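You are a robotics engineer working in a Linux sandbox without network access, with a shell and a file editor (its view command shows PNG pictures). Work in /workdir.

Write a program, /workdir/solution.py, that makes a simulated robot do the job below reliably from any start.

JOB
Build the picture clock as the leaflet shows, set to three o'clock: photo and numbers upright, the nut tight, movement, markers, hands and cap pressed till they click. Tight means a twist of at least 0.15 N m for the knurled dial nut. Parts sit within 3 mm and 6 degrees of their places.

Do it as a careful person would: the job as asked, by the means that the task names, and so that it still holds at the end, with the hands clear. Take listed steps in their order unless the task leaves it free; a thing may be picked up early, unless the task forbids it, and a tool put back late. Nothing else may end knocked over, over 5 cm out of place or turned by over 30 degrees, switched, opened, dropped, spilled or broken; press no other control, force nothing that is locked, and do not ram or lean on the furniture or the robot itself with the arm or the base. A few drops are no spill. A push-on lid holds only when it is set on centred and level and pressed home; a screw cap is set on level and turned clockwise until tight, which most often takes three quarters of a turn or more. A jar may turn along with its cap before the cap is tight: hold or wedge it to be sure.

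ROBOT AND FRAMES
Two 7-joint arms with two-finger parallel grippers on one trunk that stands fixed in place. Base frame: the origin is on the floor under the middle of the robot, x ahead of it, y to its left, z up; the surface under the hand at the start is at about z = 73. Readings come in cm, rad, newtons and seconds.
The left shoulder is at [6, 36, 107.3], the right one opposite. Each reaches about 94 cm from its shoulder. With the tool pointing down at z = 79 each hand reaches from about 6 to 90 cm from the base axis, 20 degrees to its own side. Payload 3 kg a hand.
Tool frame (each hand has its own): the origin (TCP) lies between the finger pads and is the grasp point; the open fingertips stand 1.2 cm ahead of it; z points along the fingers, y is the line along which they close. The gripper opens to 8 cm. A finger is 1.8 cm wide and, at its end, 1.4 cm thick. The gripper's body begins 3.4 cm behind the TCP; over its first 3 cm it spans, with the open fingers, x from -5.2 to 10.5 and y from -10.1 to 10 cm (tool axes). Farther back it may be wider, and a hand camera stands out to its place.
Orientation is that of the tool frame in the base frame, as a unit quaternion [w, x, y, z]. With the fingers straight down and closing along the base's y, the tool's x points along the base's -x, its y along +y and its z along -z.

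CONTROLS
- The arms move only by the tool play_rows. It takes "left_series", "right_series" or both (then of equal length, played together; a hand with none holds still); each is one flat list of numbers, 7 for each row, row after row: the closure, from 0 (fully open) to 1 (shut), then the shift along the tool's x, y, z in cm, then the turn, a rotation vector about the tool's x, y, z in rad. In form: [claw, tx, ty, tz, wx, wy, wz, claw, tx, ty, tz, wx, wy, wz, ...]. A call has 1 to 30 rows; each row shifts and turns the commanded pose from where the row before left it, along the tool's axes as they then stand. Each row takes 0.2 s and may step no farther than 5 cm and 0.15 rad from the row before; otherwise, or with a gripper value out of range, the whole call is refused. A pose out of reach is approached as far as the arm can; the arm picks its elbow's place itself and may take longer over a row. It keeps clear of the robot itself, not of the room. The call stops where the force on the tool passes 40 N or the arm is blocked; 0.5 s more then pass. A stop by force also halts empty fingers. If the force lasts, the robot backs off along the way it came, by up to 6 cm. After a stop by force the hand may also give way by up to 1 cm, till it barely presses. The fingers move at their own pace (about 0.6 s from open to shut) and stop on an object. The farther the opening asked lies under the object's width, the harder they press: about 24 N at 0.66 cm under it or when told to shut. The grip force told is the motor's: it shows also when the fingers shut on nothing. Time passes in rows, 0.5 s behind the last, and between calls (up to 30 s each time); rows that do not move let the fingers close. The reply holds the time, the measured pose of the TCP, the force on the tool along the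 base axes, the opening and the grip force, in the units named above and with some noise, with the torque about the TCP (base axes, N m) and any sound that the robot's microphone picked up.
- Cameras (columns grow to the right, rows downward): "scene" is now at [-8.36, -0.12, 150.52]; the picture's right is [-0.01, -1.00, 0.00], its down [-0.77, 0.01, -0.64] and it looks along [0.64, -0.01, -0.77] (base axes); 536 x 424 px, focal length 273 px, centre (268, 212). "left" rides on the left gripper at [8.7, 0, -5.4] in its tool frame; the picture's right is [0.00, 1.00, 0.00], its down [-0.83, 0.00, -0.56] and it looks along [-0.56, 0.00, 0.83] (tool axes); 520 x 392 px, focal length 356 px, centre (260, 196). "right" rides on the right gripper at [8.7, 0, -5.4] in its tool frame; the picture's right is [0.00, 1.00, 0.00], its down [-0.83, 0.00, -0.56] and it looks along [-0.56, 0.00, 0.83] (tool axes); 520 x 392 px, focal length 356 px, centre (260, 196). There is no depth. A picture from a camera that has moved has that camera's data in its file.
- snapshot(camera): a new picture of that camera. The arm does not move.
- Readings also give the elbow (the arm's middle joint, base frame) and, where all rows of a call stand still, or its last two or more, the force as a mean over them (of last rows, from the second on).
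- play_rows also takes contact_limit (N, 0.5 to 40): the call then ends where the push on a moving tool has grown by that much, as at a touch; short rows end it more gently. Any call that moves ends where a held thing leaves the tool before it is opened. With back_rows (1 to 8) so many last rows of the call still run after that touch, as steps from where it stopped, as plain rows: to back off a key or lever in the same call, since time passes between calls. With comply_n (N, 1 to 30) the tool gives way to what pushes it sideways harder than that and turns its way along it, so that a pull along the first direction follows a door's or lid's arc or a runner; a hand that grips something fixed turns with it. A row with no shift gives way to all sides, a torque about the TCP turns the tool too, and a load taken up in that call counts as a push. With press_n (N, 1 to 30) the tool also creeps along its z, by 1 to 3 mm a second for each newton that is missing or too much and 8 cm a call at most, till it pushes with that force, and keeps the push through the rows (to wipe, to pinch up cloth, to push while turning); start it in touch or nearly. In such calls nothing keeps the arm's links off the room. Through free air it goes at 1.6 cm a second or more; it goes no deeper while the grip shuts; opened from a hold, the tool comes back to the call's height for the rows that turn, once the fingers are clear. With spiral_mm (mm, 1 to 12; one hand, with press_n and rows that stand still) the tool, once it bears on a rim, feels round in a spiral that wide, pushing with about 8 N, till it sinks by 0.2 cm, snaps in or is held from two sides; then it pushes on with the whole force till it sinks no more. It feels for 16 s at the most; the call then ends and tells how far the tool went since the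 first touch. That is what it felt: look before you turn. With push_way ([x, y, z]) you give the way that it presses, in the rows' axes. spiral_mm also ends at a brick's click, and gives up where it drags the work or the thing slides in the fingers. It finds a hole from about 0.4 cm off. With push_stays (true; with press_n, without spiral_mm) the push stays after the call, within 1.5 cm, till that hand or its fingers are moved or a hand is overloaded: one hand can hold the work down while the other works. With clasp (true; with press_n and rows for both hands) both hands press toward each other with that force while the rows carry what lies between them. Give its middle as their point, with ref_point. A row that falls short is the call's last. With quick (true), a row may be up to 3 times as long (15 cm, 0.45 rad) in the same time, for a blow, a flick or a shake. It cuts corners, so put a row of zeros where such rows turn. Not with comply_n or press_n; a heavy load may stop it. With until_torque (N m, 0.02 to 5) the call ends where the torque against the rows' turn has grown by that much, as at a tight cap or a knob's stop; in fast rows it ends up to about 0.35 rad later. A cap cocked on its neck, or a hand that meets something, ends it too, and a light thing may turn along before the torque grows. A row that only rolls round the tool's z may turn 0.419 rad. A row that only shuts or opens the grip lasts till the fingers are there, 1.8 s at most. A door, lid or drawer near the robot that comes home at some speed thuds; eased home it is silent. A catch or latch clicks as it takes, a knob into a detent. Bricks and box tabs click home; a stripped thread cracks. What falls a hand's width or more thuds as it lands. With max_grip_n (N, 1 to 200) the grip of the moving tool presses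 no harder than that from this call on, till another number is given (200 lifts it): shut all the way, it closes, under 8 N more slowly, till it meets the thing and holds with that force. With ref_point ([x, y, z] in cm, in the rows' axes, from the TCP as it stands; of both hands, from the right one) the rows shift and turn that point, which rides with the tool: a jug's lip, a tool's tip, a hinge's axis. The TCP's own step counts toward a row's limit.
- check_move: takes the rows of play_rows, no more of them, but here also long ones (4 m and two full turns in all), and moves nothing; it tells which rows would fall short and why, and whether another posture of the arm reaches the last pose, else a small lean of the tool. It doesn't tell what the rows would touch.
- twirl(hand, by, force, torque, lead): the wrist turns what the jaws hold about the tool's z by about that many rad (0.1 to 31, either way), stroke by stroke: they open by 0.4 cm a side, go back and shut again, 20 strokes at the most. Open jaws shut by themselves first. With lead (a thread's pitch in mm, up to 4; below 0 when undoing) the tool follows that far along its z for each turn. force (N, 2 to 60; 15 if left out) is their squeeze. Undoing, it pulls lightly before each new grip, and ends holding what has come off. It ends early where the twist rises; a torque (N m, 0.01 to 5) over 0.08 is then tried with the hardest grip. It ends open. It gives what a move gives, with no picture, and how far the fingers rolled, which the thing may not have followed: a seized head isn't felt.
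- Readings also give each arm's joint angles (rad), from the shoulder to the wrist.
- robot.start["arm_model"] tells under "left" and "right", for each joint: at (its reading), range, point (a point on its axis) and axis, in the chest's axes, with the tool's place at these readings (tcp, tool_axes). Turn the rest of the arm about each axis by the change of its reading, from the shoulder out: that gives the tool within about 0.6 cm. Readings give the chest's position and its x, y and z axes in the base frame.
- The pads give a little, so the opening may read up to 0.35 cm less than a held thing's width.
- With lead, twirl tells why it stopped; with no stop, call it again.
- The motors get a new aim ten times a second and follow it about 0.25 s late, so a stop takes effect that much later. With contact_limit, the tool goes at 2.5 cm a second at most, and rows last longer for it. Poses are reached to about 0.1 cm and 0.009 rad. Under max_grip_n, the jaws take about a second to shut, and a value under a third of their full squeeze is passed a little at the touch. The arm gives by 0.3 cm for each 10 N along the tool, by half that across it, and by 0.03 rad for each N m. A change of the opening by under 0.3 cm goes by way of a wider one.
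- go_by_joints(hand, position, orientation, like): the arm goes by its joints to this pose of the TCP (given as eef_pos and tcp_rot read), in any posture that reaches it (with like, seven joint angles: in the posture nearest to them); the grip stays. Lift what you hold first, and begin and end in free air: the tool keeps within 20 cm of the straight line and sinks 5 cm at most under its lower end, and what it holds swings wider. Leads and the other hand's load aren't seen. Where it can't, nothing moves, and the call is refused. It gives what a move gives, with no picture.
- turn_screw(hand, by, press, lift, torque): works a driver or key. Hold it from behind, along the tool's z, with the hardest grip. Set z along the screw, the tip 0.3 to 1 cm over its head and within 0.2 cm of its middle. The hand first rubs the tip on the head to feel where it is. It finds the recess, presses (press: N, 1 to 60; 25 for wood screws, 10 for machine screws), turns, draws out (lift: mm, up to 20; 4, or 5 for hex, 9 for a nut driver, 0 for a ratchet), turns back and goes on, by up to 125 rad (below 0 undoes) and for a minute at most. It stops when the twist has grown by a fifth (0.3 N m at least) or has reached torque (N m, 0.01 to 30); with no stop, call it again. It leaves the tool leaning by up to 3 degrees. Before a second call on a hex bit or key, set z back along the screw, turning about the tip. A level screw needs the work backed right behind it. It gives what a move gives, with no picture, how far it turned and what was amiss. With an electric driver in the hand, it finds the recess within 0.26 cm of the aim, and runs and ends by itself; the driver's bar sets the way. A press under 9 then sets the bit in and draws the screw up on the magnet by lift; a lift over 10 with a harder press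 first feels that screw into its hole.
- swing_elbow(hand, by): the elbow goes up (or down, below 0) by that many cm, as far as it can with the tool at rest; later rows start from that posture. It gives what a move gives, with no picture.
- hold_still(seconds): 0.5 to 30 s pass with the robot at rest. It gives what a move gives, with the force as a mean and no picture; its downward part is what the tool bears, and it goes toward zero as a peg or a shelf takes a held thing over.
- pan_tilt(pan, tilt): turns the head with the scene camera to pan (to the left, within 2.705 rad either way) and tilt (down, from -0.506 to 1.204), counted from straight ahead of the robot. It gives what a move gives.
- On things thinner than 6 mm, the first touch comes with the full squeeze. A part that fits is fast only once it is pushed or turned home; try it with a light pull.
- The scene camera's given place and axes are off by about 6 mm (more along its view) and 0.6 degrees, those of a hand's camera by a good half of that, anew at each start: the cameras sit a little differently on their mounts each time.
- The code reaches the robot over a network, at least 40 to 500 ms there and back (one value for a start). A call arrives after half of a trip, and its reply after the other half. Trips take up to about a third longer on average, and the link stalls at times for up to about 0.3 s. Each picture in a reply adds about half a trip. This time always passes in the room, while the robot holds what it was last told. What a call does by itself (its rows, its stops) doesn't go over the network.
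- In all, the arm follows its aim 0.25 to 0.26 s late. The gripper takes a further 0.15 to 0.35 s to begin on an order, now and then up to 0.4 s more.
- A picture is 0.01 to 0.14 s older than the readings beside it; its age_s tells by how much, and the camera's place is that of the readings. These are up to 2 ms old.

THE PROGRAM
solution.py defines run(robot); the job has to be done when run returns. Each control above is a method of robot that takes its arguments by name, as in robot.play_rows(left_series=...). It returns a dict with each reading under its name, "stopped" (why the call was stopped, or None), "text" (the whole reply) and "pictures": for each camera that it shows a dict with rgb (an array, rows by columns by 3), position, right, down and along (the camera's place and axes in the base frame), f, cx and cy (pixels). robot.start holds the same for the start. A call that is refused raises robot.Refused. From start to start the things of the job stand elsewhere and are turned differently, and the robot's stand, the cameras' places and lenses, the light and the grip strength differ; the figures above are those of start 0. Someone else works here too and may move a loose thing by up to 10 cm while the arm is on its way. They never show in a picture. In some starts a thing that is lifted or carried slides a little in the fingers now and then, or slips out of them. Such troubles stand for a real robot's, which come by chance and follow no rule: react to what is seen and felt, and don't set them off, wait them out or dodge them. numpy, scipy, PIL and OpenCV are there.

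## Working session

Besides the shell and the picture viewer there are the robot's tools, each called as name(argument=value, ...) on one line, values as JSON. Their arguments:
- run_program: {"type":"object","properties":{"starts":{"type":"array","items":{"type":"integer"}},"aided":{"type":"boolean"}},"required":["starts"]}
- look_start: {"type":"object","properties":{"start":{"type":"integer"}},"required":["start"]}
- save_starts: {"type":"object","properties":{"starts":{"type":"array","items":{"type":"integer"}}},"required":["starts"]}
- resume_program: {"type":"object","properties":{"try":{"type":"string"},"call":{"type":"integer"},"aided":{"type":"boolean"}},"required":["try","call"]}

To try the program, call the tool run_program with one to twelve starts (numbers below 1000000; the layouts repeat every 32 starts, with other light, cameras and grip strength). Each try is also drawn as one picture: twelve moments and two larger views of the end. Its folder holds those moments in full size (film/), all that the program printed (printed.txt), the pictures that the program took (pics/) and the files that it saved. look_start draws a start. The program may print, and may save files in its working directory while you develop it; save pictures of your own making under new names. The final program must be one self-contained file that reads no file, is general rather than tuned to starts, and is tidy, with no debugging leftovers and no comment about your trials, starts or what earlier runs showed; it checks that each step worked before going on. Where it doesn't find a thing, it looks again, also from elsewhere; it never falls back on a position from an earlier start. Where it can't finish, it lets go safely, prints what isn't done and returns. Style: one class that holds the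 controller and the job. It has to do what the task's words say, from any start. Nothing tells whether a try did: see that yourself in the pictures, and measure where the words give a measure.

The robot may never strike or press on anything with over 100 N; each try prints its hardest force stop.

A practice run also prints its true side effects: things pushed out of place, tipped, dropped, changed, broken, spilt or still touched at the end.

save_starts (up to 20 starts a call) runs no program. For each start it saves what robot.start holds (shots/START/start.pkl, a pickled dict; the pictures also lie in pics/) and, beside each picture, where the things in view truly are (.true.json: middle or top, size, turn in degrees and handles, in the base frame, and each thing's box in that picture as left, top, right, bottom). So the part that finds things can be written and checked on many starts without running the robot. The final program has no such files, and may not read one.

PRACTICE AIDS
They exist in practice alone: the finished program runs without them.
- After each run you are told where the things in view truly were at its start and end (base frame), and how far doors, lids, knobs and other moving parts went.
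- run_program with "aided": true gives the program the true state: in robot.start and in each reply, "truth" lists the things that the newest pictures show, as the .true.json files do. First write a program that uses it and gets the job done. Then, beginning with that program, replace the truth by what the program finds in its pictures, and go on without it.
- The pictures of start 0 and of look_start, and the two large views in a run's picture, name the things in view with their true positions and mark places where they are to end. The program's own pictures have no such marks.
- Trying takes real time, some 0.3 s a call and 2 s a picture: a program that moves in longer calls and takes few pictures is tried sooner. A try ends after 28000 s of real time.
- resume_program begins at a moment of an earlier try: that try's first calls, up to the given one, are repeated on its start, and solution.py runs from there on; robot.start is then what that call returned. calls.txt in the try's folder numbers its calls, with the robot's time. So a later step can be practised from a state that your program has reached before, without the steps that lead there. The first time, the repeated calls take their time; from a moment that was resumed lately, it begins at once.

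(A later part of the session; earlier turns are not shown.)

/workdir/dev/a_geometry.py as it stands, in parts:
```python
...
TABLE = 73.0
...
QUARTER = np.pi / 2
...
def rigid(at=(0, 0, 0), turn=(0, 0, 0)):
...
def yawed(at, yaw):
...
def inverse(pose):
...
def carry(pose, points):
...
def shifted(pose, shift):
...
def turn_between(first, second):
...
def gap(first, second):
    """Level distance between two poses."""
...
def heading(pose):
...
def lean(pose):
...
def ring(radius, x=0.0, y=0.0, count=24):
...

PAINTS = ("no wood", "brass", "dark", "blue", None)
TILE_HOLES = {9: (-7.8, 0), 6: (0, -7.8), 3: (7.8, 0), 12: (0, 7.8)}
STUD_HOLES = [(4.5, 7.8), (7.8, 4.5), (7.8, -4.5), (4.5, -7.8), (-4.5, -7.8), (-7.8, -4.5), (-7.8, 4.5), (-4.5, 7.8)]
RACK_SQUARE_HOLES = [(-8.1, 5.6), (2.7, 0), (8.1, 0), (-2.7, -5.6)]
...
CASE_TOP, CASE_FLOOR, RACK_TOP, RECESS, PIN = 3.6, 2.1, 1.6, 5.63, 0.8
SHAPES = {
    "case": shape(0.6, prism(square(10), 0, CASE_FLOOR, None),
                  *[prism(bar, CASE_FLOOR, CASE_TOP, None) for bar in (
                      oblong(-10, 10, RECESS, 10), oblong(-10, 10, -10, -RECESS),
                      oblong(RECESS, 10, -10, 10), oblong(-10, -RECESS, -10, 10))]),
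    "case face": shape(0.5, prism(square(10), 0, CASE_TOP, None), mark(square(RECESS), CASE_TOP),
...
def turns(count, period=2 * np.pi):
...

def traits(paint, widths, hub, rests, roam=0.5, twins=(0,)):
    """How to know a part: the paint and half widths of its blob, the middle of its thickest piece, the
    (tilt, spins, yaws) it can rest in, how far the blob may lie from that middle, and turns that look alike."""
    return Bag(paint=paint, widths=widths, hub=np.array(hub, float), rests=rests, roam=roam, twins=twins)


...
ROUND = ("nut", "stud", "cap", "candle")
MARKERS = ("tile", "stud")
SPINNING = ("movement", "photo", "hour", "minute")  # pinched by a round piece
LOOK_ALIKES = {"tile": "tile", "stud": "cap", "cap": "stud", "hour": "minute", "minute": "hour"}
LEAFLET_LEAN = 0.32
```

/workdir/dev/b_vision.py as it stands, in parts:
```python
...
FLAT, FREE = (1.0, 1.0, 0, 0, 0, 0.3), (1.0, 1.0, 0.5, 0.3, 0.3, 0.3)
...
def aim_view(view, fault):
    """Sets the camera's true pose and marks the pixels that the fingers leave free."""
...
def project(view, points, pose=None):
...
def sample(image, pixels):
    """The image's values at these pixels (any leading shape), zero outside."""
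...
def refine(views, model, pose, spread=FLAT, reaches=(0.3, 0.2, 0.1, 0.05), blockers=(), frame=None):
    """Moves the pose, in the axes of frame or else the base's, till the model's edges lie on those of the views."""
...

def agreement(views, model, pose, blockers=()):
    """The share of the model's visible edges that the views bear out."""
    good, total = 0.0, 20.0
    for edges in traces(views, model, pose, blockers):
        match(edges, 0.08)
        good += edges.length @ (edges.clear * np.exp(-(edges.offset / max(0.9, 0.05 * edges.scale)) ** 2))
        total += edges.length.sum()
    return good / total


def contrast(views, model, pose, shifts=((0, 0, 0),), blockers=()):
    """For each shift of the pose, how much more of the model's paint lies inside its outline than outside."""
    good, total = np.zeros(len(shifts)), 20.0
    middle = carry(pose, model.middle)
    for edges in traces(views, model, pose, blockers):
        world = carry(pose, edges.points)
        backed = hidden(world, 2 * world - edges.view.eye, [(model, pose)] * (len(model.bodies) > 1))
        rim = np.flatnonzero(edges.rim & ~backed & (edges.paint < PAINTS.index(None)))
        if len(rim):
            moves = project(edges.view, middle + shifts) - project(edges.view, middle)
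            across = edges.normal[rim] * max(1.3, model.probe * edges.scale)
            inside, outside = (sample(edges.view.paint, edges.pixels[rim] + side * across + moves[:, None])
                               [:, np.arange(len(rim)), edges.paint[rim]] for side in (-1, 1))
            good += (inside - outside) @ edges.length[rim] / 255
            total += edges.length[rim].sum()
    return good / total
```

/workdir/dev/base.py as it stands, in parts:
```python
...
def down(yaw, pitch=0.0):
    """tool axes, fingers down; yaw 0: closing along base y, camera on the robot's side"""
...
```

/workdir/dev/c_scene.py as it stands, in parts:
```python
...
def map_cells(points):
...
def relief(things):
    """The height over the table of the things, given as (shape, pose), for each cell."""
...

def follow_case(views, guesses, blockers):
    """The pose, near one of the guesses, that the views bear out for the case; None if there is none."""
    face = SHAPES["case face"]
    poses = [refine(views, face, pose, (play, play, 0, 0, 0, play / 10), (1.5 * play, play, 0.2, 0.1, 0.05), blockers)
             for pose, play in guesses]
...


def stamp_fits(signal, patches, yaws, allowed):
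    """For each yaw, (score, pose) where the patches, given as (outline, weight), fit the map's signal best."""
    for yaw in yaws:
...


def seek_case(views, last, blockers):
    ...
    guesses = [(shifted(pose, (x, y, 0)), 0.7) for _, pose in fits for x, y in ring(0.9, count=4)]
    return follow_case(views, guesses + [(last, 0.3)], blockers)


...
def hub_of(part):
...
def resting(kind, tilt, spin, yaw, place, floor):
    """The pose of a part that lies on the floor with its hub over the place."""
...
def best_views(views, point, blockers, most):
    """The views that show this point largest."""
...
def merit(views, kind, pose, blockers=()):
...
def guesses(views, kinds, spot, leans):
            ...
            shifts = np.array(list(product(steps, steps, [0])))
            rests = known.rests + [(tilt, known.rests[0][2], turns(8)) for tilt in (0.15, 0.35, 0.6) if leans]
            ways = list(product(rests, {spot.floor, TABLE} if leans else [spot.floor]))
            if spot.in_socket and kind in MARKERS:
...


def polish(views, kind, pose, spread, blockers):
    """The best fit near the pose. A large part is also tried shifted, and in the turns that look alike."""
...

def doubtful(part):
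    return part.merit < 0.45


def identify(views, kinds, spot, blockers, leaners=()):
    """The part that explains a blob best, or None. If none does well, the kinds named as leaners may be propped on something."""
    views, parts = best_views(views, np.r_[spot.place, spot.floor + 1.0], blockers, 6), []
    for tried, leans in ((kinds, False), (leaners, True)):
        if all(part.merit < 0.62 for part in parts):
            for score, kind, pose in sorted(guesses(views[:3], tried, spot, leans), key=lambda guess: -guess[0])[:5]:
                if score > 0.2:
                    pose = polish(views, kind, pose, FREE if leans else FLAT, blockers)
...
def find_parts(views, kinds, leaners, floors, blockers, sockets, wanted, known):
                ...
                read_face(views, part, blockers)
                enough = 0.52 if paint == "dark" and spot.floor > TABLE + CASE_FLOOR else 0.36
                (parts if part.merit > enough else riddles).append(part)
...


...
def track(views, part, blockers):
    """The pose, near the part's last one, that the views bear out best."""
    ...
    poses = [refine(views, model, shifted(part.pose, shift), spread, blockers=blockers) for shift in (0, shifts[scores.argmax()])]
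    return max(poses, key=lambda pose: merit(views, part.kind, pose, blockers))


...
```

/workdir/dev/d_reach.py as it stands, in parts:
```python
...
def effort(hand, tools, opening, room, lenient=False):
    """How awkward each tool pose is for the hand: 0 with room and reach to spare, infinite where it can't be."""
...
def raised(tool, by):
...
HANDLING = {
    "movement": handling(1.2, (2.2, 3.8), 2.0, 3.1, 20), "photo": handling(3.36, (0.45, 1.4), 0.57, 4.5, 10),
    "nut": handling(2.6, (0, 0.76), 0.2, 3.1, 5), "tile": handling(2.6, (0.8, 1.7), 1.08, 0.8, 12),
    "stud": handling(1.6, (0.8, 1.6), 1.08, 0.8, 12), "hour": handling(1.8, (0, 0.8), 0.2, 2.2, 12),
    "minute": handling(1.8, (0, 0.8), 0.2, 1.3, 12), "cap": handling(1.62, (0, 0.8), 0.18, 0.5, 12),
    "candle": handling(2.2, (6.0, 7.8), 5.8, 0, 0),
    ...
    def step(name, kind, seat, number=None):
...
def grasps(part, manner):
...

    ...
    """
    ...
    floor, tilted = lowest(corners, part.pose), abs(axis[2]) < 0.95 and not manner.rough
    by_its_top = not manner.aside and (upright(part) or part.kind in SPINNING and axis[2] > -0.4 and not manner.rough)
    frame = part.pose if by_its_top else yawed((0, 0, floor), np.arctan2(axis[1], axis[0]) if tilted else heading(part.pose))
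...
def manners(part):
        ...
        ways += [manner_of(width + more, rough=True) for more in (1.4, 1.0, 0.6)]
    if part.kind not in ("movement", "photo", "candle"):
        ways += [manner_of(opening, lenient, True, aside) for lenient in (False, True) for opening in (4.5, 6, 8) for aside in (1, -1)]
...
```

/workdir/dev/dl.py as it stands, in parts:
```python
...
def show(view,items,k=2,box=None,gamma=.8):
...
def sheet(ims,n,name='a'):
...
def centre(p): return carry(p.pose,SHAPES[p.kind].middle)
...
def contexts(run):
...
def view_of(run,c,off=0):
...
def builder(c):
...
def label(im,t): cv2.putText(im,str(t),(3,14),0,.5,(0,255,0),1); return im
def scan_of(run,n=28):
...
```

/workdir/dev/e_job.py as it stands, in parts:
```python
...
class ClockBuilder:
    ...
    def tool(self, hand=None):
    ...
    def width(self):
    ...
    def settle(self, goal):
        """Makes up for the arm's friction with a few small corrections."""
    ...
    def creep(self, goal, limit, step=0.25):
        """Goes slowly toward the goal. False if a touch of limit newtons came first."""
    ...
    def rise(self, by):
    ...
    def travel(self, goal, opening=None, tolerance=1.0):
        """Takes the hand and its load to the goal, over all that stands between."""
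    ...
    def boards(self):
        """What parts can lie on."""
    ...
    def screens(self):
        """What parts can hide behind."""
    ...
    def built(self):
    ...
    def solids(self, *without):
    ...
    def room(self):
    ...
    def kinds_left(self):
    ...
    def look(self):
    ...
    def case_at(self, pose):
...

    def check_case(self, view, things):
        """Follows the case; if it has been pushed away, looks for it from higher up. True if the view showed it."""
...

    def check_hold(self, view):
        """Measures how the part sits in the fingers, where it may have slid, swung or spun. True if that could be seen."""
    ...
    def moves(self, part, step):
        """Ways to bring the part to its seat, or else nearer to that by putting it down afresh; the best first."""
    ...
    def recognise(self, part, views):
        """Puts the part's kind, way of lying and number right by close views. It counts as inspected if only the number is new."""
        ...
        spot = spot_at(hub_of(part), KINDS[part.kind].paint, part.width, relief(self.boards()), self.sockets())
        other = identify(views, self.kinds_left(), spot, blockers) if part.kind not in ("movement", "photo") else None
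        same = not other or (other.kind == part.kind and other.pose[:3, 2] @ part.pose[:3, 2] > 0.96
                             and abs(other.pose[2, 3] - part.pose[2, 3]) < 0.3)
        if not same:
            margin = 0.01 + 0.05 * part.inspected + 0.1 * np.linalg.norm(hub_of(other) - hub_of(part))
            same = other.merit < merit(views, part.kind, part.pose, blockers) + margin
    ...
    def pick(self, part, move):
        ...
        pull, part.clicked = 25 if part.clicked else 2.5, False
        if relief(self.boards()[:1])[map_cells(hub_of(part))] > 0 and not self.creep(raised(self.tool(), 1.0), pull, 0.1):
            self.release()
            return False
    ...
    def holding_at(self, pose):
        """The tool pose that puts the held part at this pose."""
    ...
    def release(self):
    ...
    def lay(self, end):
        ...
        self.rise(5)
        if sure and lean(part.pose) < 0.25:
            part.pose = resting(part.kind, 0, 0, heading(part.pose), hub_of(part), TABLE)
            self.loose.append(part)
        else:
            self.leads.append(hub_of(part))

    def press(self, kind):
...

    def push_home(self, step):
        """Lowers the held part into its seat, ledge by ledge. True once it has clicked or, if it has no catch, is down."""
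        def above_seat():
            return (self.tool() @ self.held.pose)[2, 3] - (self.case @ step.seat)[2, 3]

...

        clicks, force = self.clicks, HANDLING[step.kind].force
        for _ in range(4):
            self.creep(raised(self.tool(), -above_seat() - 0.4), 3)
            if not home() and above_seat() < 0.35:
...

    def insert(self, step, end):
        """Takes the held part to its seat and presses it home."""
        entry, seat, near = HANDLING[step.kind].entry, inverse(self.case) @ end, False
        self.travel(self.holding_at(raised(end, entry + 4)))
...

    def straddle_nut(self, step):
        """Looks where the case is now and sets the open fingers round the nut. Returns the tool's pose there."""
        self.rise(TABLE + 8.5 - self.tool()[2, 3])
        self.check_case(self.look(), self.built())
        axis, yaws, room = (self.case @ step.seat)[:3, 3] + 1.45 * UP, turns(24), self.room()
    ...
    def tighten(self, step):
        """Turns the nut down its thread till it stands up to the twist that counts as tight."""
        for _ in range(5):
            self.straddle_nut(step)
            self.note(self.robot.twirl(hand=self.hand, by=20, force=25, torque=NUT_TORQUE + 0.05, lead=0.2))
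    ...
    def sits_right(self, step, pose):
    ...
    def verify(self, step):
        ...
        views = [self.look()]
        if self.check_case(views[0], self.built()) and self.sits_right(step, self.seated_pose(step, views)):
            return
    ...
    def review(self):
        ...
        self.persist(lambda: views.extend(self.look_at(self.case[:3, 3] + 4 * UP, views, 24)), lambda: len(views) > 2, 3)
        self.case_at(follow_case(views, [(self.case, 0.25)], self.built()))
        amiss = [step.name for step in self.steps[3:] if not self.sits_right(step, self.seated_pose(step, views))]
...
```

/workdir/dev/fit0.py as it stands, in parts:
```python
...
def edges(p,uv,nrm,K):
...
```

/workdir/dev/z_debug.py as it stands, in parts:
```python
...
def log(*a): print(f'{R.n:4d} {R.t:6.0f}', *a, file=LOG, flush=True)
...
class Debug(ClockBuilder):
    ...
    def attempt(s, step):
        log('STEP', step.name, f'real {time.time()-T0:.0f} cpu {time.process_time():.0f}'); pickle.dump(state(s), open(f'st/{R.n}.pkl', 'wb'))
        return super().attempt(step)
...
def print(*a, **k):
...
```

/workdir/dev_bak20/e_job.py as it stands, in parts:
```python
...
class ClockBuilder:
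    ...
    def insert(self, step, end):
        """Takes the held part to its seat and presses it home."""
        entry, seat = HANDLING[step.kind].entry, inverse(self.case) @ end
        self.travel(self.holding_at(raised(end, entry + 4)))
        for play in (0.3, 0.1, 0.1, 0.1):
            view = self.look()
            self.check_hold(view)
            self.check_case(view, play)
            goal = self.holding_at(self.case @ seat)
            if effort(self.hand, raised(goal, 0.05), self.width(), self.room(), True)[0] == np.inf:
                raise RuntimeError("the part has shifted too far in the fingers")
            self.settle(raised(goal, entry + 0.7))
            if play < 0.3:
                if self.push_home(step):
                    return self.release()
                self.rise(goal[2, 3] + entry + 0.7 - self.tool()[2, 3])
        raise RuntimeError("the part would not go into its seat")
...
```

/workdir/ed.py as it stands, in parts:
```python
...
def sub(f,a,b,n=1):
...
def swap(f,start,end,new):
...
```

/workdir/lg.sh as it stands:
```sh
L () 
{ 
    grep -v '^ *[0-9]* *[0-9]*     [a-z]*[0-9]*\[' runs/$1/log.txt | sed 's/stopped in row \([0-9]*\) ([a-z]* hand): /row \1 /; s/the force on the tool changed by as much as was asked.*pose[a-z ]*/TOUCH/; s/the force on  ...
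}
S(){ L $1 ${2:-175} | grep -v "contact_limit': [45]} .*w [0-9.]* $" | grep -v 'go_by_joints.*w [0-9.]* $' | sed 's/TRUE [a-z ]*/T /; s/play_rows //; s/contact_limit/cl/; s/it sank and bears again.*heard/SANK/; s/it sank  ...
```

```bash
cd /workdir; . lg.sh; F(){ S $1 215 | grep -v "go_by_joints\|fits \|calib\|FREE\|STEP" | awk -v a=$2 -v b=$3 '$1>=a && $1<=b' | head -$4; echo; }; F 038_start206 114 190 30 | grep -v "ROOM"; F 038_start205 87 125 8;  F 038_start201 85 125 14;  F 038_start209 86 125 16
```

```text
 114    194     {} pos [62.12, -29.89, 84.98] F [-0.2, -0.1, 0.7] w 4.78  heard: thud
 114    194   INJECT drop photo 13 32 [62.12 -29.89 84.98 y56 p0]
 115    196 !! Setback: the part slipped out of the fingers
 116    197   search [ 62.12 -29.89  84.98]
 122    204     new ['photo0[62.41 -30.07 h175.5 l0.0] m0.68', 'tile[62.19 -13.86 75.10 h-0.7 l0.0] m0.42'] gone ['cap[66.91 -32.28 73.00 h0.3 l0.0] m0.64']
 127    220   inspect None tile[62.34 -13.84 75.10 h0.1 l0.0] m0.19 d[0.15 0.01 0.  ] r[0.  0.  0.8] T [62.3, -10.1, 76.7] y-90.0 t0
 127    220 !! Setback: the part is not where it was
 128    222   search [ 62.34 -13.84  76.35]
 134    228     new ['minute[60.02 -4.29 75.10 h-87.1 l0.0] m0.40'] gone []
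 137    252   inspect None minute[60.06 -4.32 75.10 h-85.8 l0.0] m0.10 d[ 0.03 -0.03  0.  ] r[0.   0.   1.27] T [62.3, -10.1, 76.7] y-90.0 t0
 137    252 !! Setback: the part is not where it was
 138    253   search [60.06 -4.32 75.5 ]
 144    261     new ['tile[67.39 -5.83 75.10 h0.1 l0.0] m0.38', 'hour[67.82 -9.96 76.00 h90.4 l90.0] m0.37'] gone []
 150    294   inspect None tile[67.50 -5.77 75.10 h-1.1 l0.0] m0.21 d[0.1  0.07 0.  ] r[ 0.    0.   -1.15] T [62.3, -10.1, 76.7] y-90.0 t0
 150    294 !! Setback: the part is not where it was
 151    296   search [67.5  -5.77 76.35]
 157    304     new ['minute[79.12 4.38 73.90 h105.0 l90.0] m0.37'] gone ['minute[80.20 -2.98 73.90 h99.4 l90.0] m0.36', 'hour[67.82 -9.96 76.00 h90.4 l90.0] m0.37']
 161    330   choose photo0[62.41 -30.07 h175.5 l0.0] m0.68 right    final cost 0.4 open 4.6 [62.41 -30.07 74.77 y10 p-0] -> [63.08 -10.09 77.07 y105 p-0]
 165    336   inspect True photo0[62.41 -30.09 h175.3 l0.0] m0.57 d[ 0.   -0.02  0.  ] r[ 0.    0.   -0.14] T [62.0, -30.0, 74.3] y175.0 t6
 169    342     {'cl': 4} pos [62.52, -30.1, 75.58] F [-0.2, -0.4, 1.3] w 4.57 row 8 TOUCH
 170    343 !! Setback: the fingers did not get the part
 171    345   search [ 62.41 -30.09  73.4 ]
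 177    353     new ['photo0[61.76 -29.86 h176.3 l0.0] m0.66'] gone []
 178    353   choose photo0[61.76 -29.86 h176.3 l0.0] m0.66 right    final cost 0.4 open 4.6 [61.76 -29.86 74.77 y41 p-0] -> [63.08 -10.09 77.07 y135 p-0]
 182    366   inspect True photo0[62.18 -29.75 h175.7 l0.0] m0.63 d[0.42 0.12 0.  ] r[ 0.    0.   -0.59] T [62.1, -30.0, 74.3] y175.0 t6
 186    372     {'cl': 4} pos [62.27, -29.61, 75.73] F [0.3, -0.5, -0.6] w 4.58 row 8 TOUCH
 187    373 !! Setback: the fingers did not get the part

  87    172   INJECT drop movement 15 21 [68.26 -18.19 85.65 y-0 p0]
  88    174 !! Setback: the part slipped out of the fingers
  89    175   search [ 68.25 -18.2   85.65]
  95    184     new [] gone []
  95    184   search [ 68.26 -18.19  85.65]
 101    206     new ['tile[72.25 -22.26 75.10 h0.4 l0.0] m0.39'] gone []
 101    206   search [ 85.86 -28.84  73.4 ]
 107    228     new [] gone ['tile[72.25 -22.26 75.10 h0.4 l0.0] m0.39']

  85    134   INJECT drop movement 12 21 [66.77 -18.49 85.98 y15 p0]
  86    135 !! Setback: the part slipped out of the fingers
  87    136   search [ 66.75 -18.5   85.97]
  93    141     new ['movement[67.51 -33.41 74.79 h-74.4 l35.3] m0.47'] gone []
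  94    141   choose movement[67.51 -33.41 74.79 h-74.4 l35.3] m0.47 right    aside cost 1.7 open 2.4 [66.72 -31.75 77.40 y121 p35] -> [43.60 1.00 76.20 y92 p-0]
  98    165   inspect True movement[67.25 -32.92 74.79 h-75.0 l35.3] m0.35 d[-0.26  0.49  0.  ] r[ 0.    0.   -0.57] T [67.0, -35.0, 74.6] y106.0 t117
 100    168     {'cl': 4} pos [66.52, -31.17, 78.2] F [0.2, -0.3, 0.1] w 2.34 row 8 TOUCH
 101    169 !! Setback: the fingers did not get the part
 102    171   search [ 66.39 -32.72  75.39]
 108    177     new [] gone []
 108    177   search [ 84.45 -23.3   73.4 ]
 114    206     new [] gone []
 114    206   search [ 85.14 -14.25  73.4 ]
 120    213     new ['stud[70.51 -23.68 76.94 h24.3 l63.0] m0.41'] gone []

  86    146   INJECT drop movement 18 33 [54.59 -11.54 85.81 y132 p11]
  87    147 !! Setback: the part slipped out of the fingers
  88    148   search [ 54.61 -11.5   85.78]
  94    156     new ['movement[42.82 -15.07 h-92.7 l0.0] m0.44'] gone []
  95    156   choose movement[42.82 -15.07 h-92.7 l0.0] m0.44 right    final cost 0.0 open 2.4 [42.82 -15.07 76.20 y12 p-0] -> [63.79 -2.21 76.70 y15 p-0]
  98    176     {'cl': 5} pos [42.79, -15.01, 80.0] F [0.5, -0.1, 0.8] w 2.43 row 9 TOUCH
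  99    176   inspect None movement[42.76 -14.96 h-96.4 l0.0] m0.25 d[-0.06  0.11  0.  ] r[ 0.    0.   -3.72] T [40.8, -14.5, 74.7] y-100.0 t122
  99    176 !! Setback: the part is not where it was
 100    178   search [ 42.06 -14.88  73.8 ]
 106    186     new ['movement[42.46 -14.80 74.82 h-99.2 l58.0] m0.38'] gone []
 109    211   choose movement[42.46 -14.80 74.82 h-99.2 l58.0] m0.38 right    aside cost 2.2 open 2.4 [45.21 -15.23 76.56 y-9 p52] -> [46.80 -23.20 76.28 y-10 p-6]
 113    217   inspect True movement[42.48 -14.88 74.82 h-100.2 l58.0] m0.35 d[ 0.02 -0.08  0.  ] r[-0.    0.   -0.99] T [40.8, -14.5, 74.7] y-100.0 t122
 121    228 !! Setback: the fingers did not get the part
 122    230   search [ 42.79 -14.93  75.84]
```

```bash
cd /workdir; cat > dev/q65.py <<'E'
exec(open('/workdir/dev/dl.py').read())
ims=[]
for run,a in (('038_start206',115),('038_start205',88),('038_start201',86),('038_start209',87)):
    for c in [c for c in contexts(run) if c['n']>a and c['stage']=='search'][:2]:
        ims.append(label(cv2.resize(show(view_of(run,c),[],1),None,fx=.75,fy=.75),f"{run[-3:]} {c['n']}"))
sheet(ims,4)
E
timeout 100 python dev/q65.py
```

```text
(no output)
```

View /workdir/v/a.png

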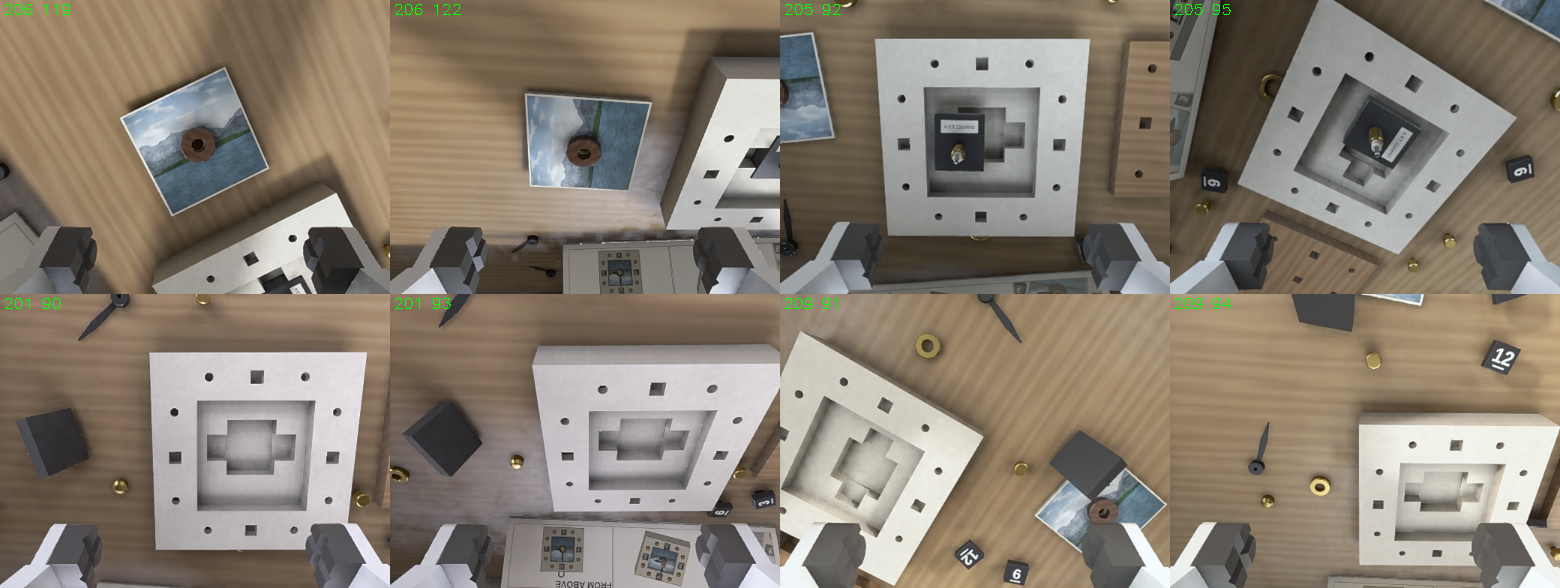

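```bash
cd /workdir; grep -h "home.*seat \[0.00 0.00 3.70" runs/03[678]*/log.txt | awk '{print $4,$7}' | sort -k2 -n | tr '\n' ';'; echo; grep -c "twirl {" runs/03[67]*/log.txt | cut -d: -f2 | tr '\n' ' '; cat > dev/q66.py <<'E'
exec(open('/workdir/dev/dl.py').read())
np.set_printoptions(legacy='1.25',precision=2)
A=SHAPES['movement']; B=Bag(**vars(A)); B.paint=np.where(A.paint==0,2,A.paint)
for run in sorted(d.split('/')[-1] for d in glob.glob('/workdir/runs/03[67]*')):
    C=[c for c in contexts(run) if c['stage']=='inspect'][:3]; b=builder(C[1]); 
    p=[p for p in b.loose if p.kind=='movement']
    if not p: continue
    V=[view_of(run,c) for c in C[:2]]; W=scan_of(run)[0]
    for w in W: aim_view(w,b.cameras[w.hand].fault)
    W=best_views(W,hub_of(p[0]),b.screens(),6)
    print(run,[(round(contrast(v,A,p[0].pose)[0],2),round(contrast(v,B,p[0].pose)[0],2)) for v in (V[:1],V[1:],W)],flush=True)
ims=[]
for c in [c for c in contexts('038_start204') if c['n'] in (191,192,193,211,212,213,223,226)]:
    b=builder(c); v=view_of('038_start204',c); P=v.tool@b.held.pose if b.held else [p for p in b.loose if p.kind=='nut'][0].pose
    im=cv2.resize(v.rgb[...,::-1],None,fx=2,fy=2,interpolation=cv2.INTER_CUBIC); m=project(v,P[:3,3])*2
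    ims.append(label(cv2.getRectSubPix(im,(260,260),(float(m[0]),float(m[1]))),c['n']))
sheet(ims,6)
E
timeout 400 python dev/q66.py
```

```text
True 3.71;True 4.23;True 4.25;True 4.26;True 4.27;True 4.27;True 4.27;True 4.28;True 4.28;True 4.28;True 4.28;True 4.28;True 4.29;True 4.29;True 4.29;True 4.30;True 4.30;True 4.30;True 4.30;True 4.30;True 4.31;True 4.31;True 4.31;True 4.31;True 4.35;
3 4 2 3 2 3 2 2 2 2 2 2 2 2 2 2 2 2 2 2 036_start144 [(0.92, 0.93), (0.92, 0.9), (0.95, 0.85)]
036_start146 [(0.93, 0.91), (0.82, 0.73), (0.87, 0.69)]
036_start148 [(0.76, 0.66), (0.81, 0.72), (0.93, 0.89)]
036_start149 [(0.93, 0.68), (0.82, 0.67), (0.97, 0.8)]
036_start151 [(0.93, 0.87), (0.92, 0.82), (0.91, 0.9)]
036_start153 [(0.87, 0.87), (0.83, 0.82), (0.91, 0.81)]
036_start154 [(0.95, 0.68), (0.95, 0.6), (0.9, 0.74)]
036_start155 [(0.94, 0.91), (0.89, 0.89), (0.96, 0.74)]
036_start161 [(0.92, 0.86), (0.94, 0.89), (0.94, 0.79)]
036_start169 [(0.92, 0.9), (0.82, 0.81), (0.93, 0.76)]
037_start162 [(0.94, 0.93), (0.87, 0.86), (0.69, 0.51)]
037_start163 [(0.93, 0.72), (0.92, 0.61), (0.96, 0.81)]
037_start164 [(0.93, 0.84), (0.86, 0.75), (0.83, 0.63)]
037_start166 [(0.9, 0.61), (0.91, 0.49), (0.97, 0.95)]
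037_start167 [(0.94, 0.93), (0.81, 0.81), (0.87, 0.84)]
037_start168 [(0.8, 0.37), (0.92, 0.43), (0.77, 0.55)]
037_start171 [(0.92, 0.76), (0.83, 0.73), (0.85, 0.69)]
037_start176 [(0.93, 0.91), (0.92, 0.9), (0.87, 0.82)]
037_start178 [(0.41, 0.21), (0.42, 0.23), (0.36, 0.24)]
037_start193 [(0.82, 0.68), (0.75, 0.59), (0.89, 0.77)]
```

View /workdir/v/a.png

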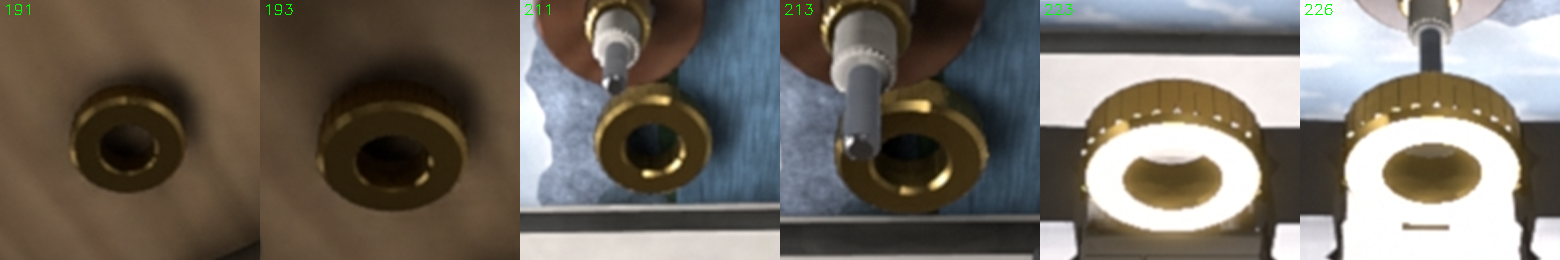

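```bash
cd /workdir; mkdir -p dev_bak26; cp dev/[a-ez]_*.py dev_bak26/; . lg.sh; S 037_start178 200 | grep -v "go_by_joints\|fits \|calib\|FREE" | awk '$1>=76 && $1<=125' | head -16; python - <<'E'
from ed import *
swap('a','def traits(','SIX = ','''def traits(paint, widths, hub, rests, falls=(), roam=0.5, twins=(0,)):
    """How to know a part: the paint and half widths of its blob, the middle of its thickest piece, the
    (tilt, spins, yaws) that it usually rests in and those that only a fall leaves it in, how far the
    blob may lie from that middle, and turns that look alike."""
    return Bag(paint=paint, widths=widths, hub=np.array(hub, float), rests=rests, falls=list(falls), roam=roam,
               twins=twins)


def either_face(yaws):
    return [(0, [0], yaws), (np.pi, [0], yaws)]


KINDS = {
    "movement": traits("dark", (1.0, 4), (0, -0.7, 0.8), [(0, [0], turns(12, np.pi))],
                       [(QUARTER, turns(2, np.pi), turns(18)), (2.03, (0, -QUARTER), turns(24)),
                        (2.2, [QUARTER], turns(24))], 3.0, turns(4)),
    "photo": traits("blue", (1.0, 7), (0, 0, 0.4), [(0, [0], turns(12, QUARTER))], roam=5.0),
    "nut": traits("brass", (0.3, 1.9), (0, 0, 0.4), [(0, [0], [0]), (QUARTER, [0], turns(6, np.pi))]),
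    "tile": traits("dark", (0.5, 2.3), (0, 0, 1.25),
                   either_face(turns(6, QUARTER)) + [(0.85, [0], turns(16)), (QUARTER, [0], turns(16))], roam=1.0),
    "stud": traits("brass", (0.3, 1.5), (0, 0, 1.25),
                   either_face([0]) + [(1.1, [0], turns(12)), (QUARTER, [0], turns(12))]),
    "hour": traits("dark", (0.5, 1.5), (0, 0, 0.4), [(0, [0], turns(24))],
                   [(np.pi, [0], turns(24)), (QUARTER, (1.45, -1.45), turns(24))], 0.9),
    "minute": traits("dark", (0.5, 1.5), (0, 0, 0.4), [(0, [0], turns(36))],
                     [(np.pi, [0], turns(36)), (QUARTER, (-0.13, 3.27), turns(36))], 0.9),
    "cap": traits("brass", (0.3, 1.5), (0, 0, 0.5), either_face([0]) + [(QUARTER, [0], turns(8))]),
    "candle": traits("no wood", (0.5, 1.5), (0, 0, 4), [(0, [0], [0])]),
}
''')
sub('a','''PAINTS = ("no wood", "brass", "dark", "blue", None)
''','''PAINTS = ("no wood", "brass", "dark", "blue", None)
SHOWS_AS = np.float32([(1, 0, 1, 1), (0, 1, 0, 0), (0, 0, 1, 0), (0, 0, 0, 1)])  # dark and blue are no wood either
''')
sub('b','''            inside, outside = (sample(edges.view.paint, edges.pixels[rim] + side * across + moves[:, None])
                               [:, np.arange(len(rim)), edges.paint[rim]] for side in (-1, 1))
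            good += (inside - outside) @ edges.length[rim] / 255
''','''            inside, outside = (sample(edges.view.paint, edges.pixels[rim] + side * across + moves[:, None])
                               for side in (-1, 1))
            change = np.einsum("ijk,jk->ij", inside - outside, SHOWS_AS[edges.paint[rim]]) / 255
            good += np.clip(change, -1, 1) @ edges.length[rim]
''')
sub('b','''def agreement(views, model, pose, blockers=()):
    """The share of the model's visible edges that the views bear out."""
    good, total = 0.0, 20.0
''','''def agreement(views, model, pose, blockers=(), doubt=20.0):
    """The share of the model's visible edges that the views bear out; doubt pixels more count against it."""
    good, total = 0.0, doubt
''')
swap('c','def follow_case(','def stamp_fits(','''def follow_case(views, guesses, blockers, enough):
    """The pose, near one of the guesses (pose, play), that the views bear out well enough for the case, or None."""
    face = SHAPES["case face"]
    poses = [refine(views, face, pose, (play, play, 0, 0, 0, play / 10), (1.5 * play, play, 0.2, 0.1, 0.05), blockers)
             for pose, play in guesses]
    scores = [agreement(views, face, pose, blockers, 200) for pose in poses]
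    return poses[np.argmax(scores)] if max(scores) > enough else None


''')
sub('c','follow_case(views, guesses + [(last, 0.3)], blockers)','follow_case(views, guesses + [(last, 0.3)], blockers, 0.33)')
sub('c','''            rests = known.rests + [(tilt, known.rests[0][2], turns(8)) for tilt in (0.15, 0.35, 0.6) if leans]
''','''            propped = [(tilt, known.rests[0][2], turns(8)) for tilt in (0.15, 0.35, 0.6)]
            rests = known.rests + (known.falls + propped) * leans
''')
sub('c','''enough = 0.52 if paint == "dark" and spot.floor > TABLE + CASE_FLOOR else 0.36''','''enough = 0.5 if paint == "dark" and spot.floor > TABLE + RACK_TOP + 0.1 else 0.36''')
sub('c','''    return max(poses, key=lambda pose: merit(views, part.kind, pose, blockers))
''','''    best = max(poses, key=lambda pose: merit(views, part.kind, pose, blockers))
    if part.kind in LARGE:
        propped = polish(views, part.kind, best, FREE, blockers)
        if merit(views, part.kind, propped, blockers) > merit(views, part.kind, best, blockers) + 0.06:
            return propped
    return best
''')
sub('a','''MARKERS = ("tile", "stud")
''','''MARKERS = ("tile", "stud")
LARGE = ("movement", "photo")
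''')
sub('d','axis[2] > -0.4 and','axis[2] > -0.65 and')
sub('d','''if part.kind not in ("movement", "photo", "candle"):''','''if part.kind not in (*LARGE, "candle"):''')
swap('e','    def check_case(','    def check_hold(','''    def check_case(self, view):
        """Follows the case, which slides easily. If it has gone far, the table has to be mapped anew."""
        blockers = self.built() + ([(SHAPES[self.held.part.kind], view.tool @ self.held.pose)] if self.held else [])
        near = [(shifted(self.case, (x, y, 0)), 0.25) for x, y in [(0, 0), *ring(0.5, count=4)]]
        far = [(self.case @ yawed((x, y, 0), turn), 0.5) for x, y in ring(1.0, count=4) for turn in (-0.12, 0, 0.12)]
        if not any(self.case_at(follow_case([view], guesses, blockers, enough))
                   for guesses, enough in ((near, 0.6), (near + far, 0.4))):
            self.mapped = False
            raise RuntimeError("the case is not where it was")

''')
swap('e','        other = identify(views, self.kinds_left()','        if not same:\n            margin','''        other = None
        if part.kind not in LARGE or doubtful(part):
            other = identify(views, self.kinds_left(), spot, blockers, [part.kind] * doubtful(part))
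        same = not other or lies_alike(part, other)
''')
sub('c','''def doubtful(part):
    return part.merit < 0.45
''','''def doubtful(part):
    return bool(part.merit < 0.45)


def lies_alike(part, other):
    """Whether two fits are the same thing lying in the same way. The nut's two faces can't be told apart by sight."""
    along = part.pose[:3, 2] @ other.pose[:3, 2]
    return (part.kind == other.kind and abs(hub_of(part)[2] - hub_of(other)[2]) < 0.3
            and (abs(along) if part.kind == "nut" else along) > 0.96
            and (part.kind not in LARGE or np.linalg.norm(turn_between(part.pose, other.pose)) < 0.3))
''')
sub('e','''        if relief(self.boards()[:1])[map_cells(hub_of(part))] > 0 and not self.creep(raised(self.tool(), 1.0), pull, 0.1):
''','''        on_case, lifted = relief(self.boards()[:1])[map_cells(hub_of(part))] > 0, raised(self.tool(), 1.0)
        if on_case and part.kind != "photo" and not any(self.creep(lifted, pull, 0.1) for _ in range(2)):
''')
sub('e','''        if sure and lean(part.pose) < 0.25:
            part.pose = resting(part.kind, 0, 0, heading(part.pose), hub_of(part), TABLE)
            self.loose.append(part)
        else:
            self.leads.append(hub_of(part))
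''','''        tilt = QUARTER * round(lean(part.pose) / QUARTER) * (part.kind == "nut")
        if sure and abs(lean(part.pose) - tilt) < 0.25:
            yaw = np.arctan2(part.pose[1, 2], part.pose[0, 2]) if tilt else heading(part.pose)
            part.pose = resting(part.kind, tilt, 0, yaw, hub_of(part), TABLE)
            self.loose.append(part)
        else:
            self.leads.append(hub_of(part))
        self.mapped &= part.layings % 4 != 0
''')
swap('e','    def push_home(','        clicks, force = self.clicks','''    def above_seat(self, step):
        return carry(self.tool() @ self.held.pose, (0, 0, 0))[2] - (self.case @ step.seat)[2, 3]

    def push_home(self, step):
        """Lowers the held part into its seat, ledge by ledge. True once it has clicked or, if it has no catch, is down."""
        def home():
            return self.clicks > clicks or self.above_seat(step) < {"nut": 0.75, "photo": 0.3}.get(step.kind, -np.inf)

''')
sub('e','''carry(self.tool() @ self.held.pose, (0, 0, 0))[2]''','''(self.tool() @ self.held.pose)[2, 3]''')
s=open('dev/e_job.py').read().replace('above_seat()','self.above_seat(step)'); open('dev/e_job.py','w').write(s)
swap('e','        entry, seat, near = HANDLING','    def straddle_nut(','''        entry, seat = HANDLING[step.kind].entry, inverse(self.case) @ end
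        self.travel(self.holding_at(raised(end, entry + 4)))
        self.line_up(seat, entry + 0.7)
        for _ in range(3):
            goal = self.line_up(seat, entry + 0.7)
            if self.push_home(step):
                if step.kind == "nut" and self.above_seat(step) < 0.27:
                    self.held.pose = self.held.pose @ rigid(2 * KINDS["nut"].hub, (np.pi, 0, 0))
                    raise RuntimeError("the nut slides past its thread: it is upside down")
                return self.release()
            self.rise(goal[2, 3] + entry + 0.9 - self.tool()[2, 3])
        raise RuntimeError("the part would not go into its seat")

''')
sub('e','''    def insert(self, step, end):''','''    def line_up(self, seat, height):
        """Looks at the held part and the case, and brings the part that high over its seat. Returns the tool's goal."""
        view = self.look()
        if not self.check_hold(view):
            raise RuntimeError("the part has turned over in the fingers")
        self.check_case(view)
        goal = self.holding_at(self.case @ seat)
        if effort(self.hand, raised(goal, 0.3), self.width() + 0.8, self.room(), True)[0] == np.inf:
            raise RuntimeError("the hand can't reach the seat with the part as it is held")
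        self.settle(raised(goal, height))
        return goal

    def insert(self, step, end):''')
sub('e','self.check_case(self.look(), self.built())','self.check_case(self.look())')
sub('e','''        if self.check_case(views[0], self.built()) and self.sits_right(''','''        self.check_case(views[0])
        if self.sits_right(''')
sub('e','follow_case(views, [(self.case, 0.25)], self.built())','follow_case(views, [(self.case, 0.25)], self.built(), 0.33)')
sub('e','''        for _ in range(5):
            self.straddle_nut(step)''','''        for _ in range(4):
            self.straddle_nut(step)''')
sub('z',"        log('STEP', step.name,","        if time.time() - T0 > 3600: raise LookupError('watchdog')\n        log('STEP', step.name,")
E
grep -n "def guesses" -A22 dev/c_scene.py | head -5
```

```text
  78    136   inspect True movement[57.70 -61.15 h-55.7 l0.0] m0.47 d[ 0.52 -0.14  0.  ] r[ 0.    0.   -1.96] T [57.1, -61.4, 76.1] y36.0 t0
  82    141     {'cl': 4} pos [57.71, -61.15, 78.3] F [0.7, 0.1, -0.2] w 2.41 row 4 TOUCH
  83    142 !! Setback: the fingers did not get the part
  84    144 STEP movement real 327 cpu 49
  84    144   search [ 57.12 -61.55  73.8 ]
  90    151     new ['movement[57.00 -61.15 h36.2 l0.0] m0.76'] gone []
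  93    160   choose movement[57.00 -61.15 h36.2 l0.0] m0.76 right    final cost 0.2 open 2.4 [57.00 -61.15 76.20 y96 p-0] -> [64.83 -21.25 76.70 y-26 p-0]
  97    167   inspect True movement[56.98 -61.02 h36.0 l0.0] m0.68 d[-0.02  0.13  0.  ] r[ 0.    0.   -0.15] T [57.4, -61.7, 76.1] y36.0 t0
 104    178   picked w True 1.11 bend [0.46] [-0.342, 0.548, -0.105, 2.131, 0.119, 0.466, -2.215]
 106    183   hold d[-0.07 -0.   -0.08] r[0.09 0.83 0.15] agr 0.37->0.79 mid [ 64.34 -21.19  83.78] [64.99 -21.10 80.62 h-85.5 l1.0] T [64.2, -21.1, 83.7] y-85.0 t0
 106    183   case [64.86 -21.24 h-85.5 l0.0] d[0.02 0.01 0.  ] r[0. agr 0.85
 110    187   hold d[ 0.16  0.   -0.  ] r[-0.06  0.3  -0.06] agr 0.44->0.79 mid [ 64.09 -21.31  80.48] [64.79 -21.27 77.33 h-85.4 l0.2] T [64.0, -21.3, 80.4] y-85.0 t1
 110    187   case [64.84 -21.22 h-85.5 l0.0] d[-0.01  0.02  0.  ] r agr 0.92
 114    194     {'cl': 3} pos [64.94, -21.27, 78.11] F [-1.0, -0.6, -0.5] w 1.11 row 11 TOUCH
 115    197     {'spiral_mm': 2.5, 'press_n': 20} pos [64.87, -21.26, 76.7] F [0.0, -0.1, -0.1] w 1.11 row 3 SANK
 115    197   home True [-0.02 -0.07 0.57 h-0.5 l0.6] seat [0.00 0.00 0.50 h0.0 l0.0]
273:def guesses(views, kinds, spot, leans):
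274-    """For each part and way of lying that could give the blob: (contrast, kind, pose)."""
275-    for kind in kinds:
276-        known = KINDS[kind]
277-        if known.paint == spot.paint and known.widths[0] < spot.width < known.widths[1]:
```

```bash
cd /workdir; python - <<'E'
from ed import *
sub('e','if part.kind not in LARGE or doubtful(part):','if part.kind not in LARGE or part.merit < 0.6:')
E
cat > dev/q67.py <<'E'
exec(open('/workdir/dev/dl.py').read())
np.set_printoptions(legacy='1.25',precision=2)
for run,a,z in (('038_start206',163,165),('038_start206',180,182),('038_start203',123,125),('037_start178',76,78),('038_start201',96,98),('038_start209',111,113),('037_start162',70,125),('037_start166',70,125)):
  C=[c for c in contexts(run) if a<=c['n']<=z and c['stage']=='inspect']
  for c0,c1 in zip(C[::2],C[1::2]):
    b=builder(c0); p=min([p for p in b.loose if p.kind in LARGE],key=lambda p:gap(p.pose,c0['tool'])); V=[]; bl=b.solids(p); t=time.process_time()
    for c in (c0,c1):
        V.append(view_of(run,c)); p.pose=track(V,p,bl); p.merit=merit(V[-1:],p.kind,p.pose,bl)
    s=(centre(p),round(np.degrees(lean(p.pose)),1),round(p.merit,2)); b.recognise(p,V)
    print(run,c0['n'],p.kind,s,'->',centre(p),round(np.degrees(lean(p.pose))),round(np.degrees(heading(p.pose))),round(p.merit,2),p.inspected,f'{time.process_time()-t:.0f}s',flush=True)
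E
(timeout 500 python dev/q67.py > v/o0.txt 2>&1 &); for a in "038_start205 90 102 movement" "038_start201 88 109 movement" "038_start209 89 107 movement" "038_start206 117 145 photo" "037_start163 674 683 hour"; do timeout 150 python dev/q62.py $a | cut -c1-260; done; cat v/o0.txt
```

```text
92 [ 68.25 -18.62  76.46] 19s [('movement', array([ 67.82, -20.16,  75.9 ]), 0, 0.57)] riddles [('tile', array([ 72.23, -22.32,  76.35]), 0.3), ('tile', array([ 73.11, -22.12,  76.37]), 0.3), ('tile', array([ 73.13, -19.2 ,  76.37]), 0.24), ('hour', array([ 67
98 [ 68.72 -18.13  76.09] 17s [('movement', array([ 67.85, -20.14,  75.9 ]), 0, 0.57)] riddles [('tile', array([ 72.25, -22.26,  76.35]), 0.39), ('tile', array([ 72.25, -22.26,  76.35]), 0.39), ('minute', array([ 73.58, -19.92,  75.5 ]), 0.24), ('minute', arra
90 [ 66.49 -18.82  75.74] 8s [('movement', array([ 66.54, -33.05,  75.55]), 116, 0.79)] riddles []
105 [ 66.74 -32.66  73.53] 8s [('movement', array([ 66.56, -33.14,  75.58]), 118, 0.7)] riddles []
91 [ 54.3  -11.32  76.73] 10s [('movement', array([ 42.78, -14.88,  75.8 ]), 122, 0.78)] riddles [('hour', array([69.56, -6.8 , 75.5 ]), 0.34), ('hour', array([69.51, -6.53, 75.5 ]), 0.34), ('minute', array([69.39, -6.45, 75.5 ]), 0.32), ('minute', array([69.3
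103 [ 42.54 -14.88  73.17] 9s [('movement', array([ 42.77, -14.84,  75.86]), 122, 0.68)] riddles []
119 [ 62.5  -29.81  73.57] 4s [('photo', array([ 62.41, -30.07,  73.4 ]), 0, 0.71)] riddles [('tile', array([ 62.19, -13.86,  76.35]), 0.42), ('tile', array([ 66.57, -15.16,  76.37]), 0.3), ('hour', array([ 73.67, -19.44,  77.  ]), 0.32), ('tile', array([ 66.1
131 [ 62.65 -13.8   75.69] 8s [] riddles [('tile', array([62.3 , -5.29, 75.52]), 0.29), ('minute', array([68.31, -4.87, 75.5 ]), 0.33), ('tile', array([ 62.36, -13.77,  76.36]), 0.29), ('hour', array([ 68.48, -11.78,  75.5 ]), 0.26), ('tile', array([ 68.34, -1
141 [60.18 -4.6  77.32] 6s [] riddles [('tile', array([62.46, -7.07, 75.52]), 0.25), ('tile', array([ 67.33, -14.38,  76.35]), 0.27), ('minute', array([ 68.26, -12.76,  75.5 ]), 0.27), ('minute', array([ 68.27, -12.57,  75.5 ]), 0.26), ('tile', array([67.39, -
676 [ 68.29 -28.51  73.93] 23s [('hour', array([ 67.08, -41.3 ,  73.89]), 89, 0.61)] riddles [('hour', array([ 72.86, -12.78,  76.51]), 0.28), ('hour', array([ 67.56, -11.77,  78.15]), 0.39), ('minute', array([ 68.18, -23.27,  76.1 ]), 0.27), ('hour', array([ 
038_start206 163 photo (array([ 62.09, -30.  ,  74.21]), 6.5, 0.83) -> [ 62.09 -30.    74.21] 7 175 0.83 True 2s
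038_start206 180 photo (array([ 62.1 , -29.98,  74.15]), 6.2, 0.74) -> [ 62.1  -29.98  74.15] 6 176 0.74 True 2s
038_start203 123 photo (array([ 65.75, -36.8 ,  77.55]), 5.0, 0.71) -> [ 65.75 -36.8   77.55] 5 -168 0.71 True 2s
037_start178 76 movement (array([ 57.48, -60.8 ,  75.94]), 4.7, 0.63) -> [ 57.48 -60.8   75.94] 5 126 0.63 True 3s
038_start201 96 movement (array([ 66.21, -31.02,  77.17]), 63.4, 0.63) -> [ 66.21 -31.02  77.17] 63 -66 0.63 True 2s
038_start209 111 movement (array([ 44.75, -15.27,  77.08]), 58.0, 0.41) -> [ 40.84 -14.57  74.52] 121 -100 0.61 False 14s
037_start162 76 movement (array([ 88.1 , -40.54,  76.15]), 0.0, 0.86) -> [ 88.1  -40.54  76.15] 0 3 0.86 True 2s
037_start162 104 photo (array([ 53.34, -22.94,  73.7 ]), 0.0, 0.81) -> [ 53.34 -22.94  73.7 ] 0 -71 0.81 True 2s
037_start166 76 movement (array([ 68.62, -33.69,  76.15]), 0.0, 0.78) -> [ 68.62 -33.69  76.15] 0 170 0.78 True 2s
037_start166 104 photo (array([ 39.93, -18.25,  73.7 ]), 0.0, 0.73) -> [ 39.93 -18.25  73.7 ] 0 70 0.73 True 1s
```

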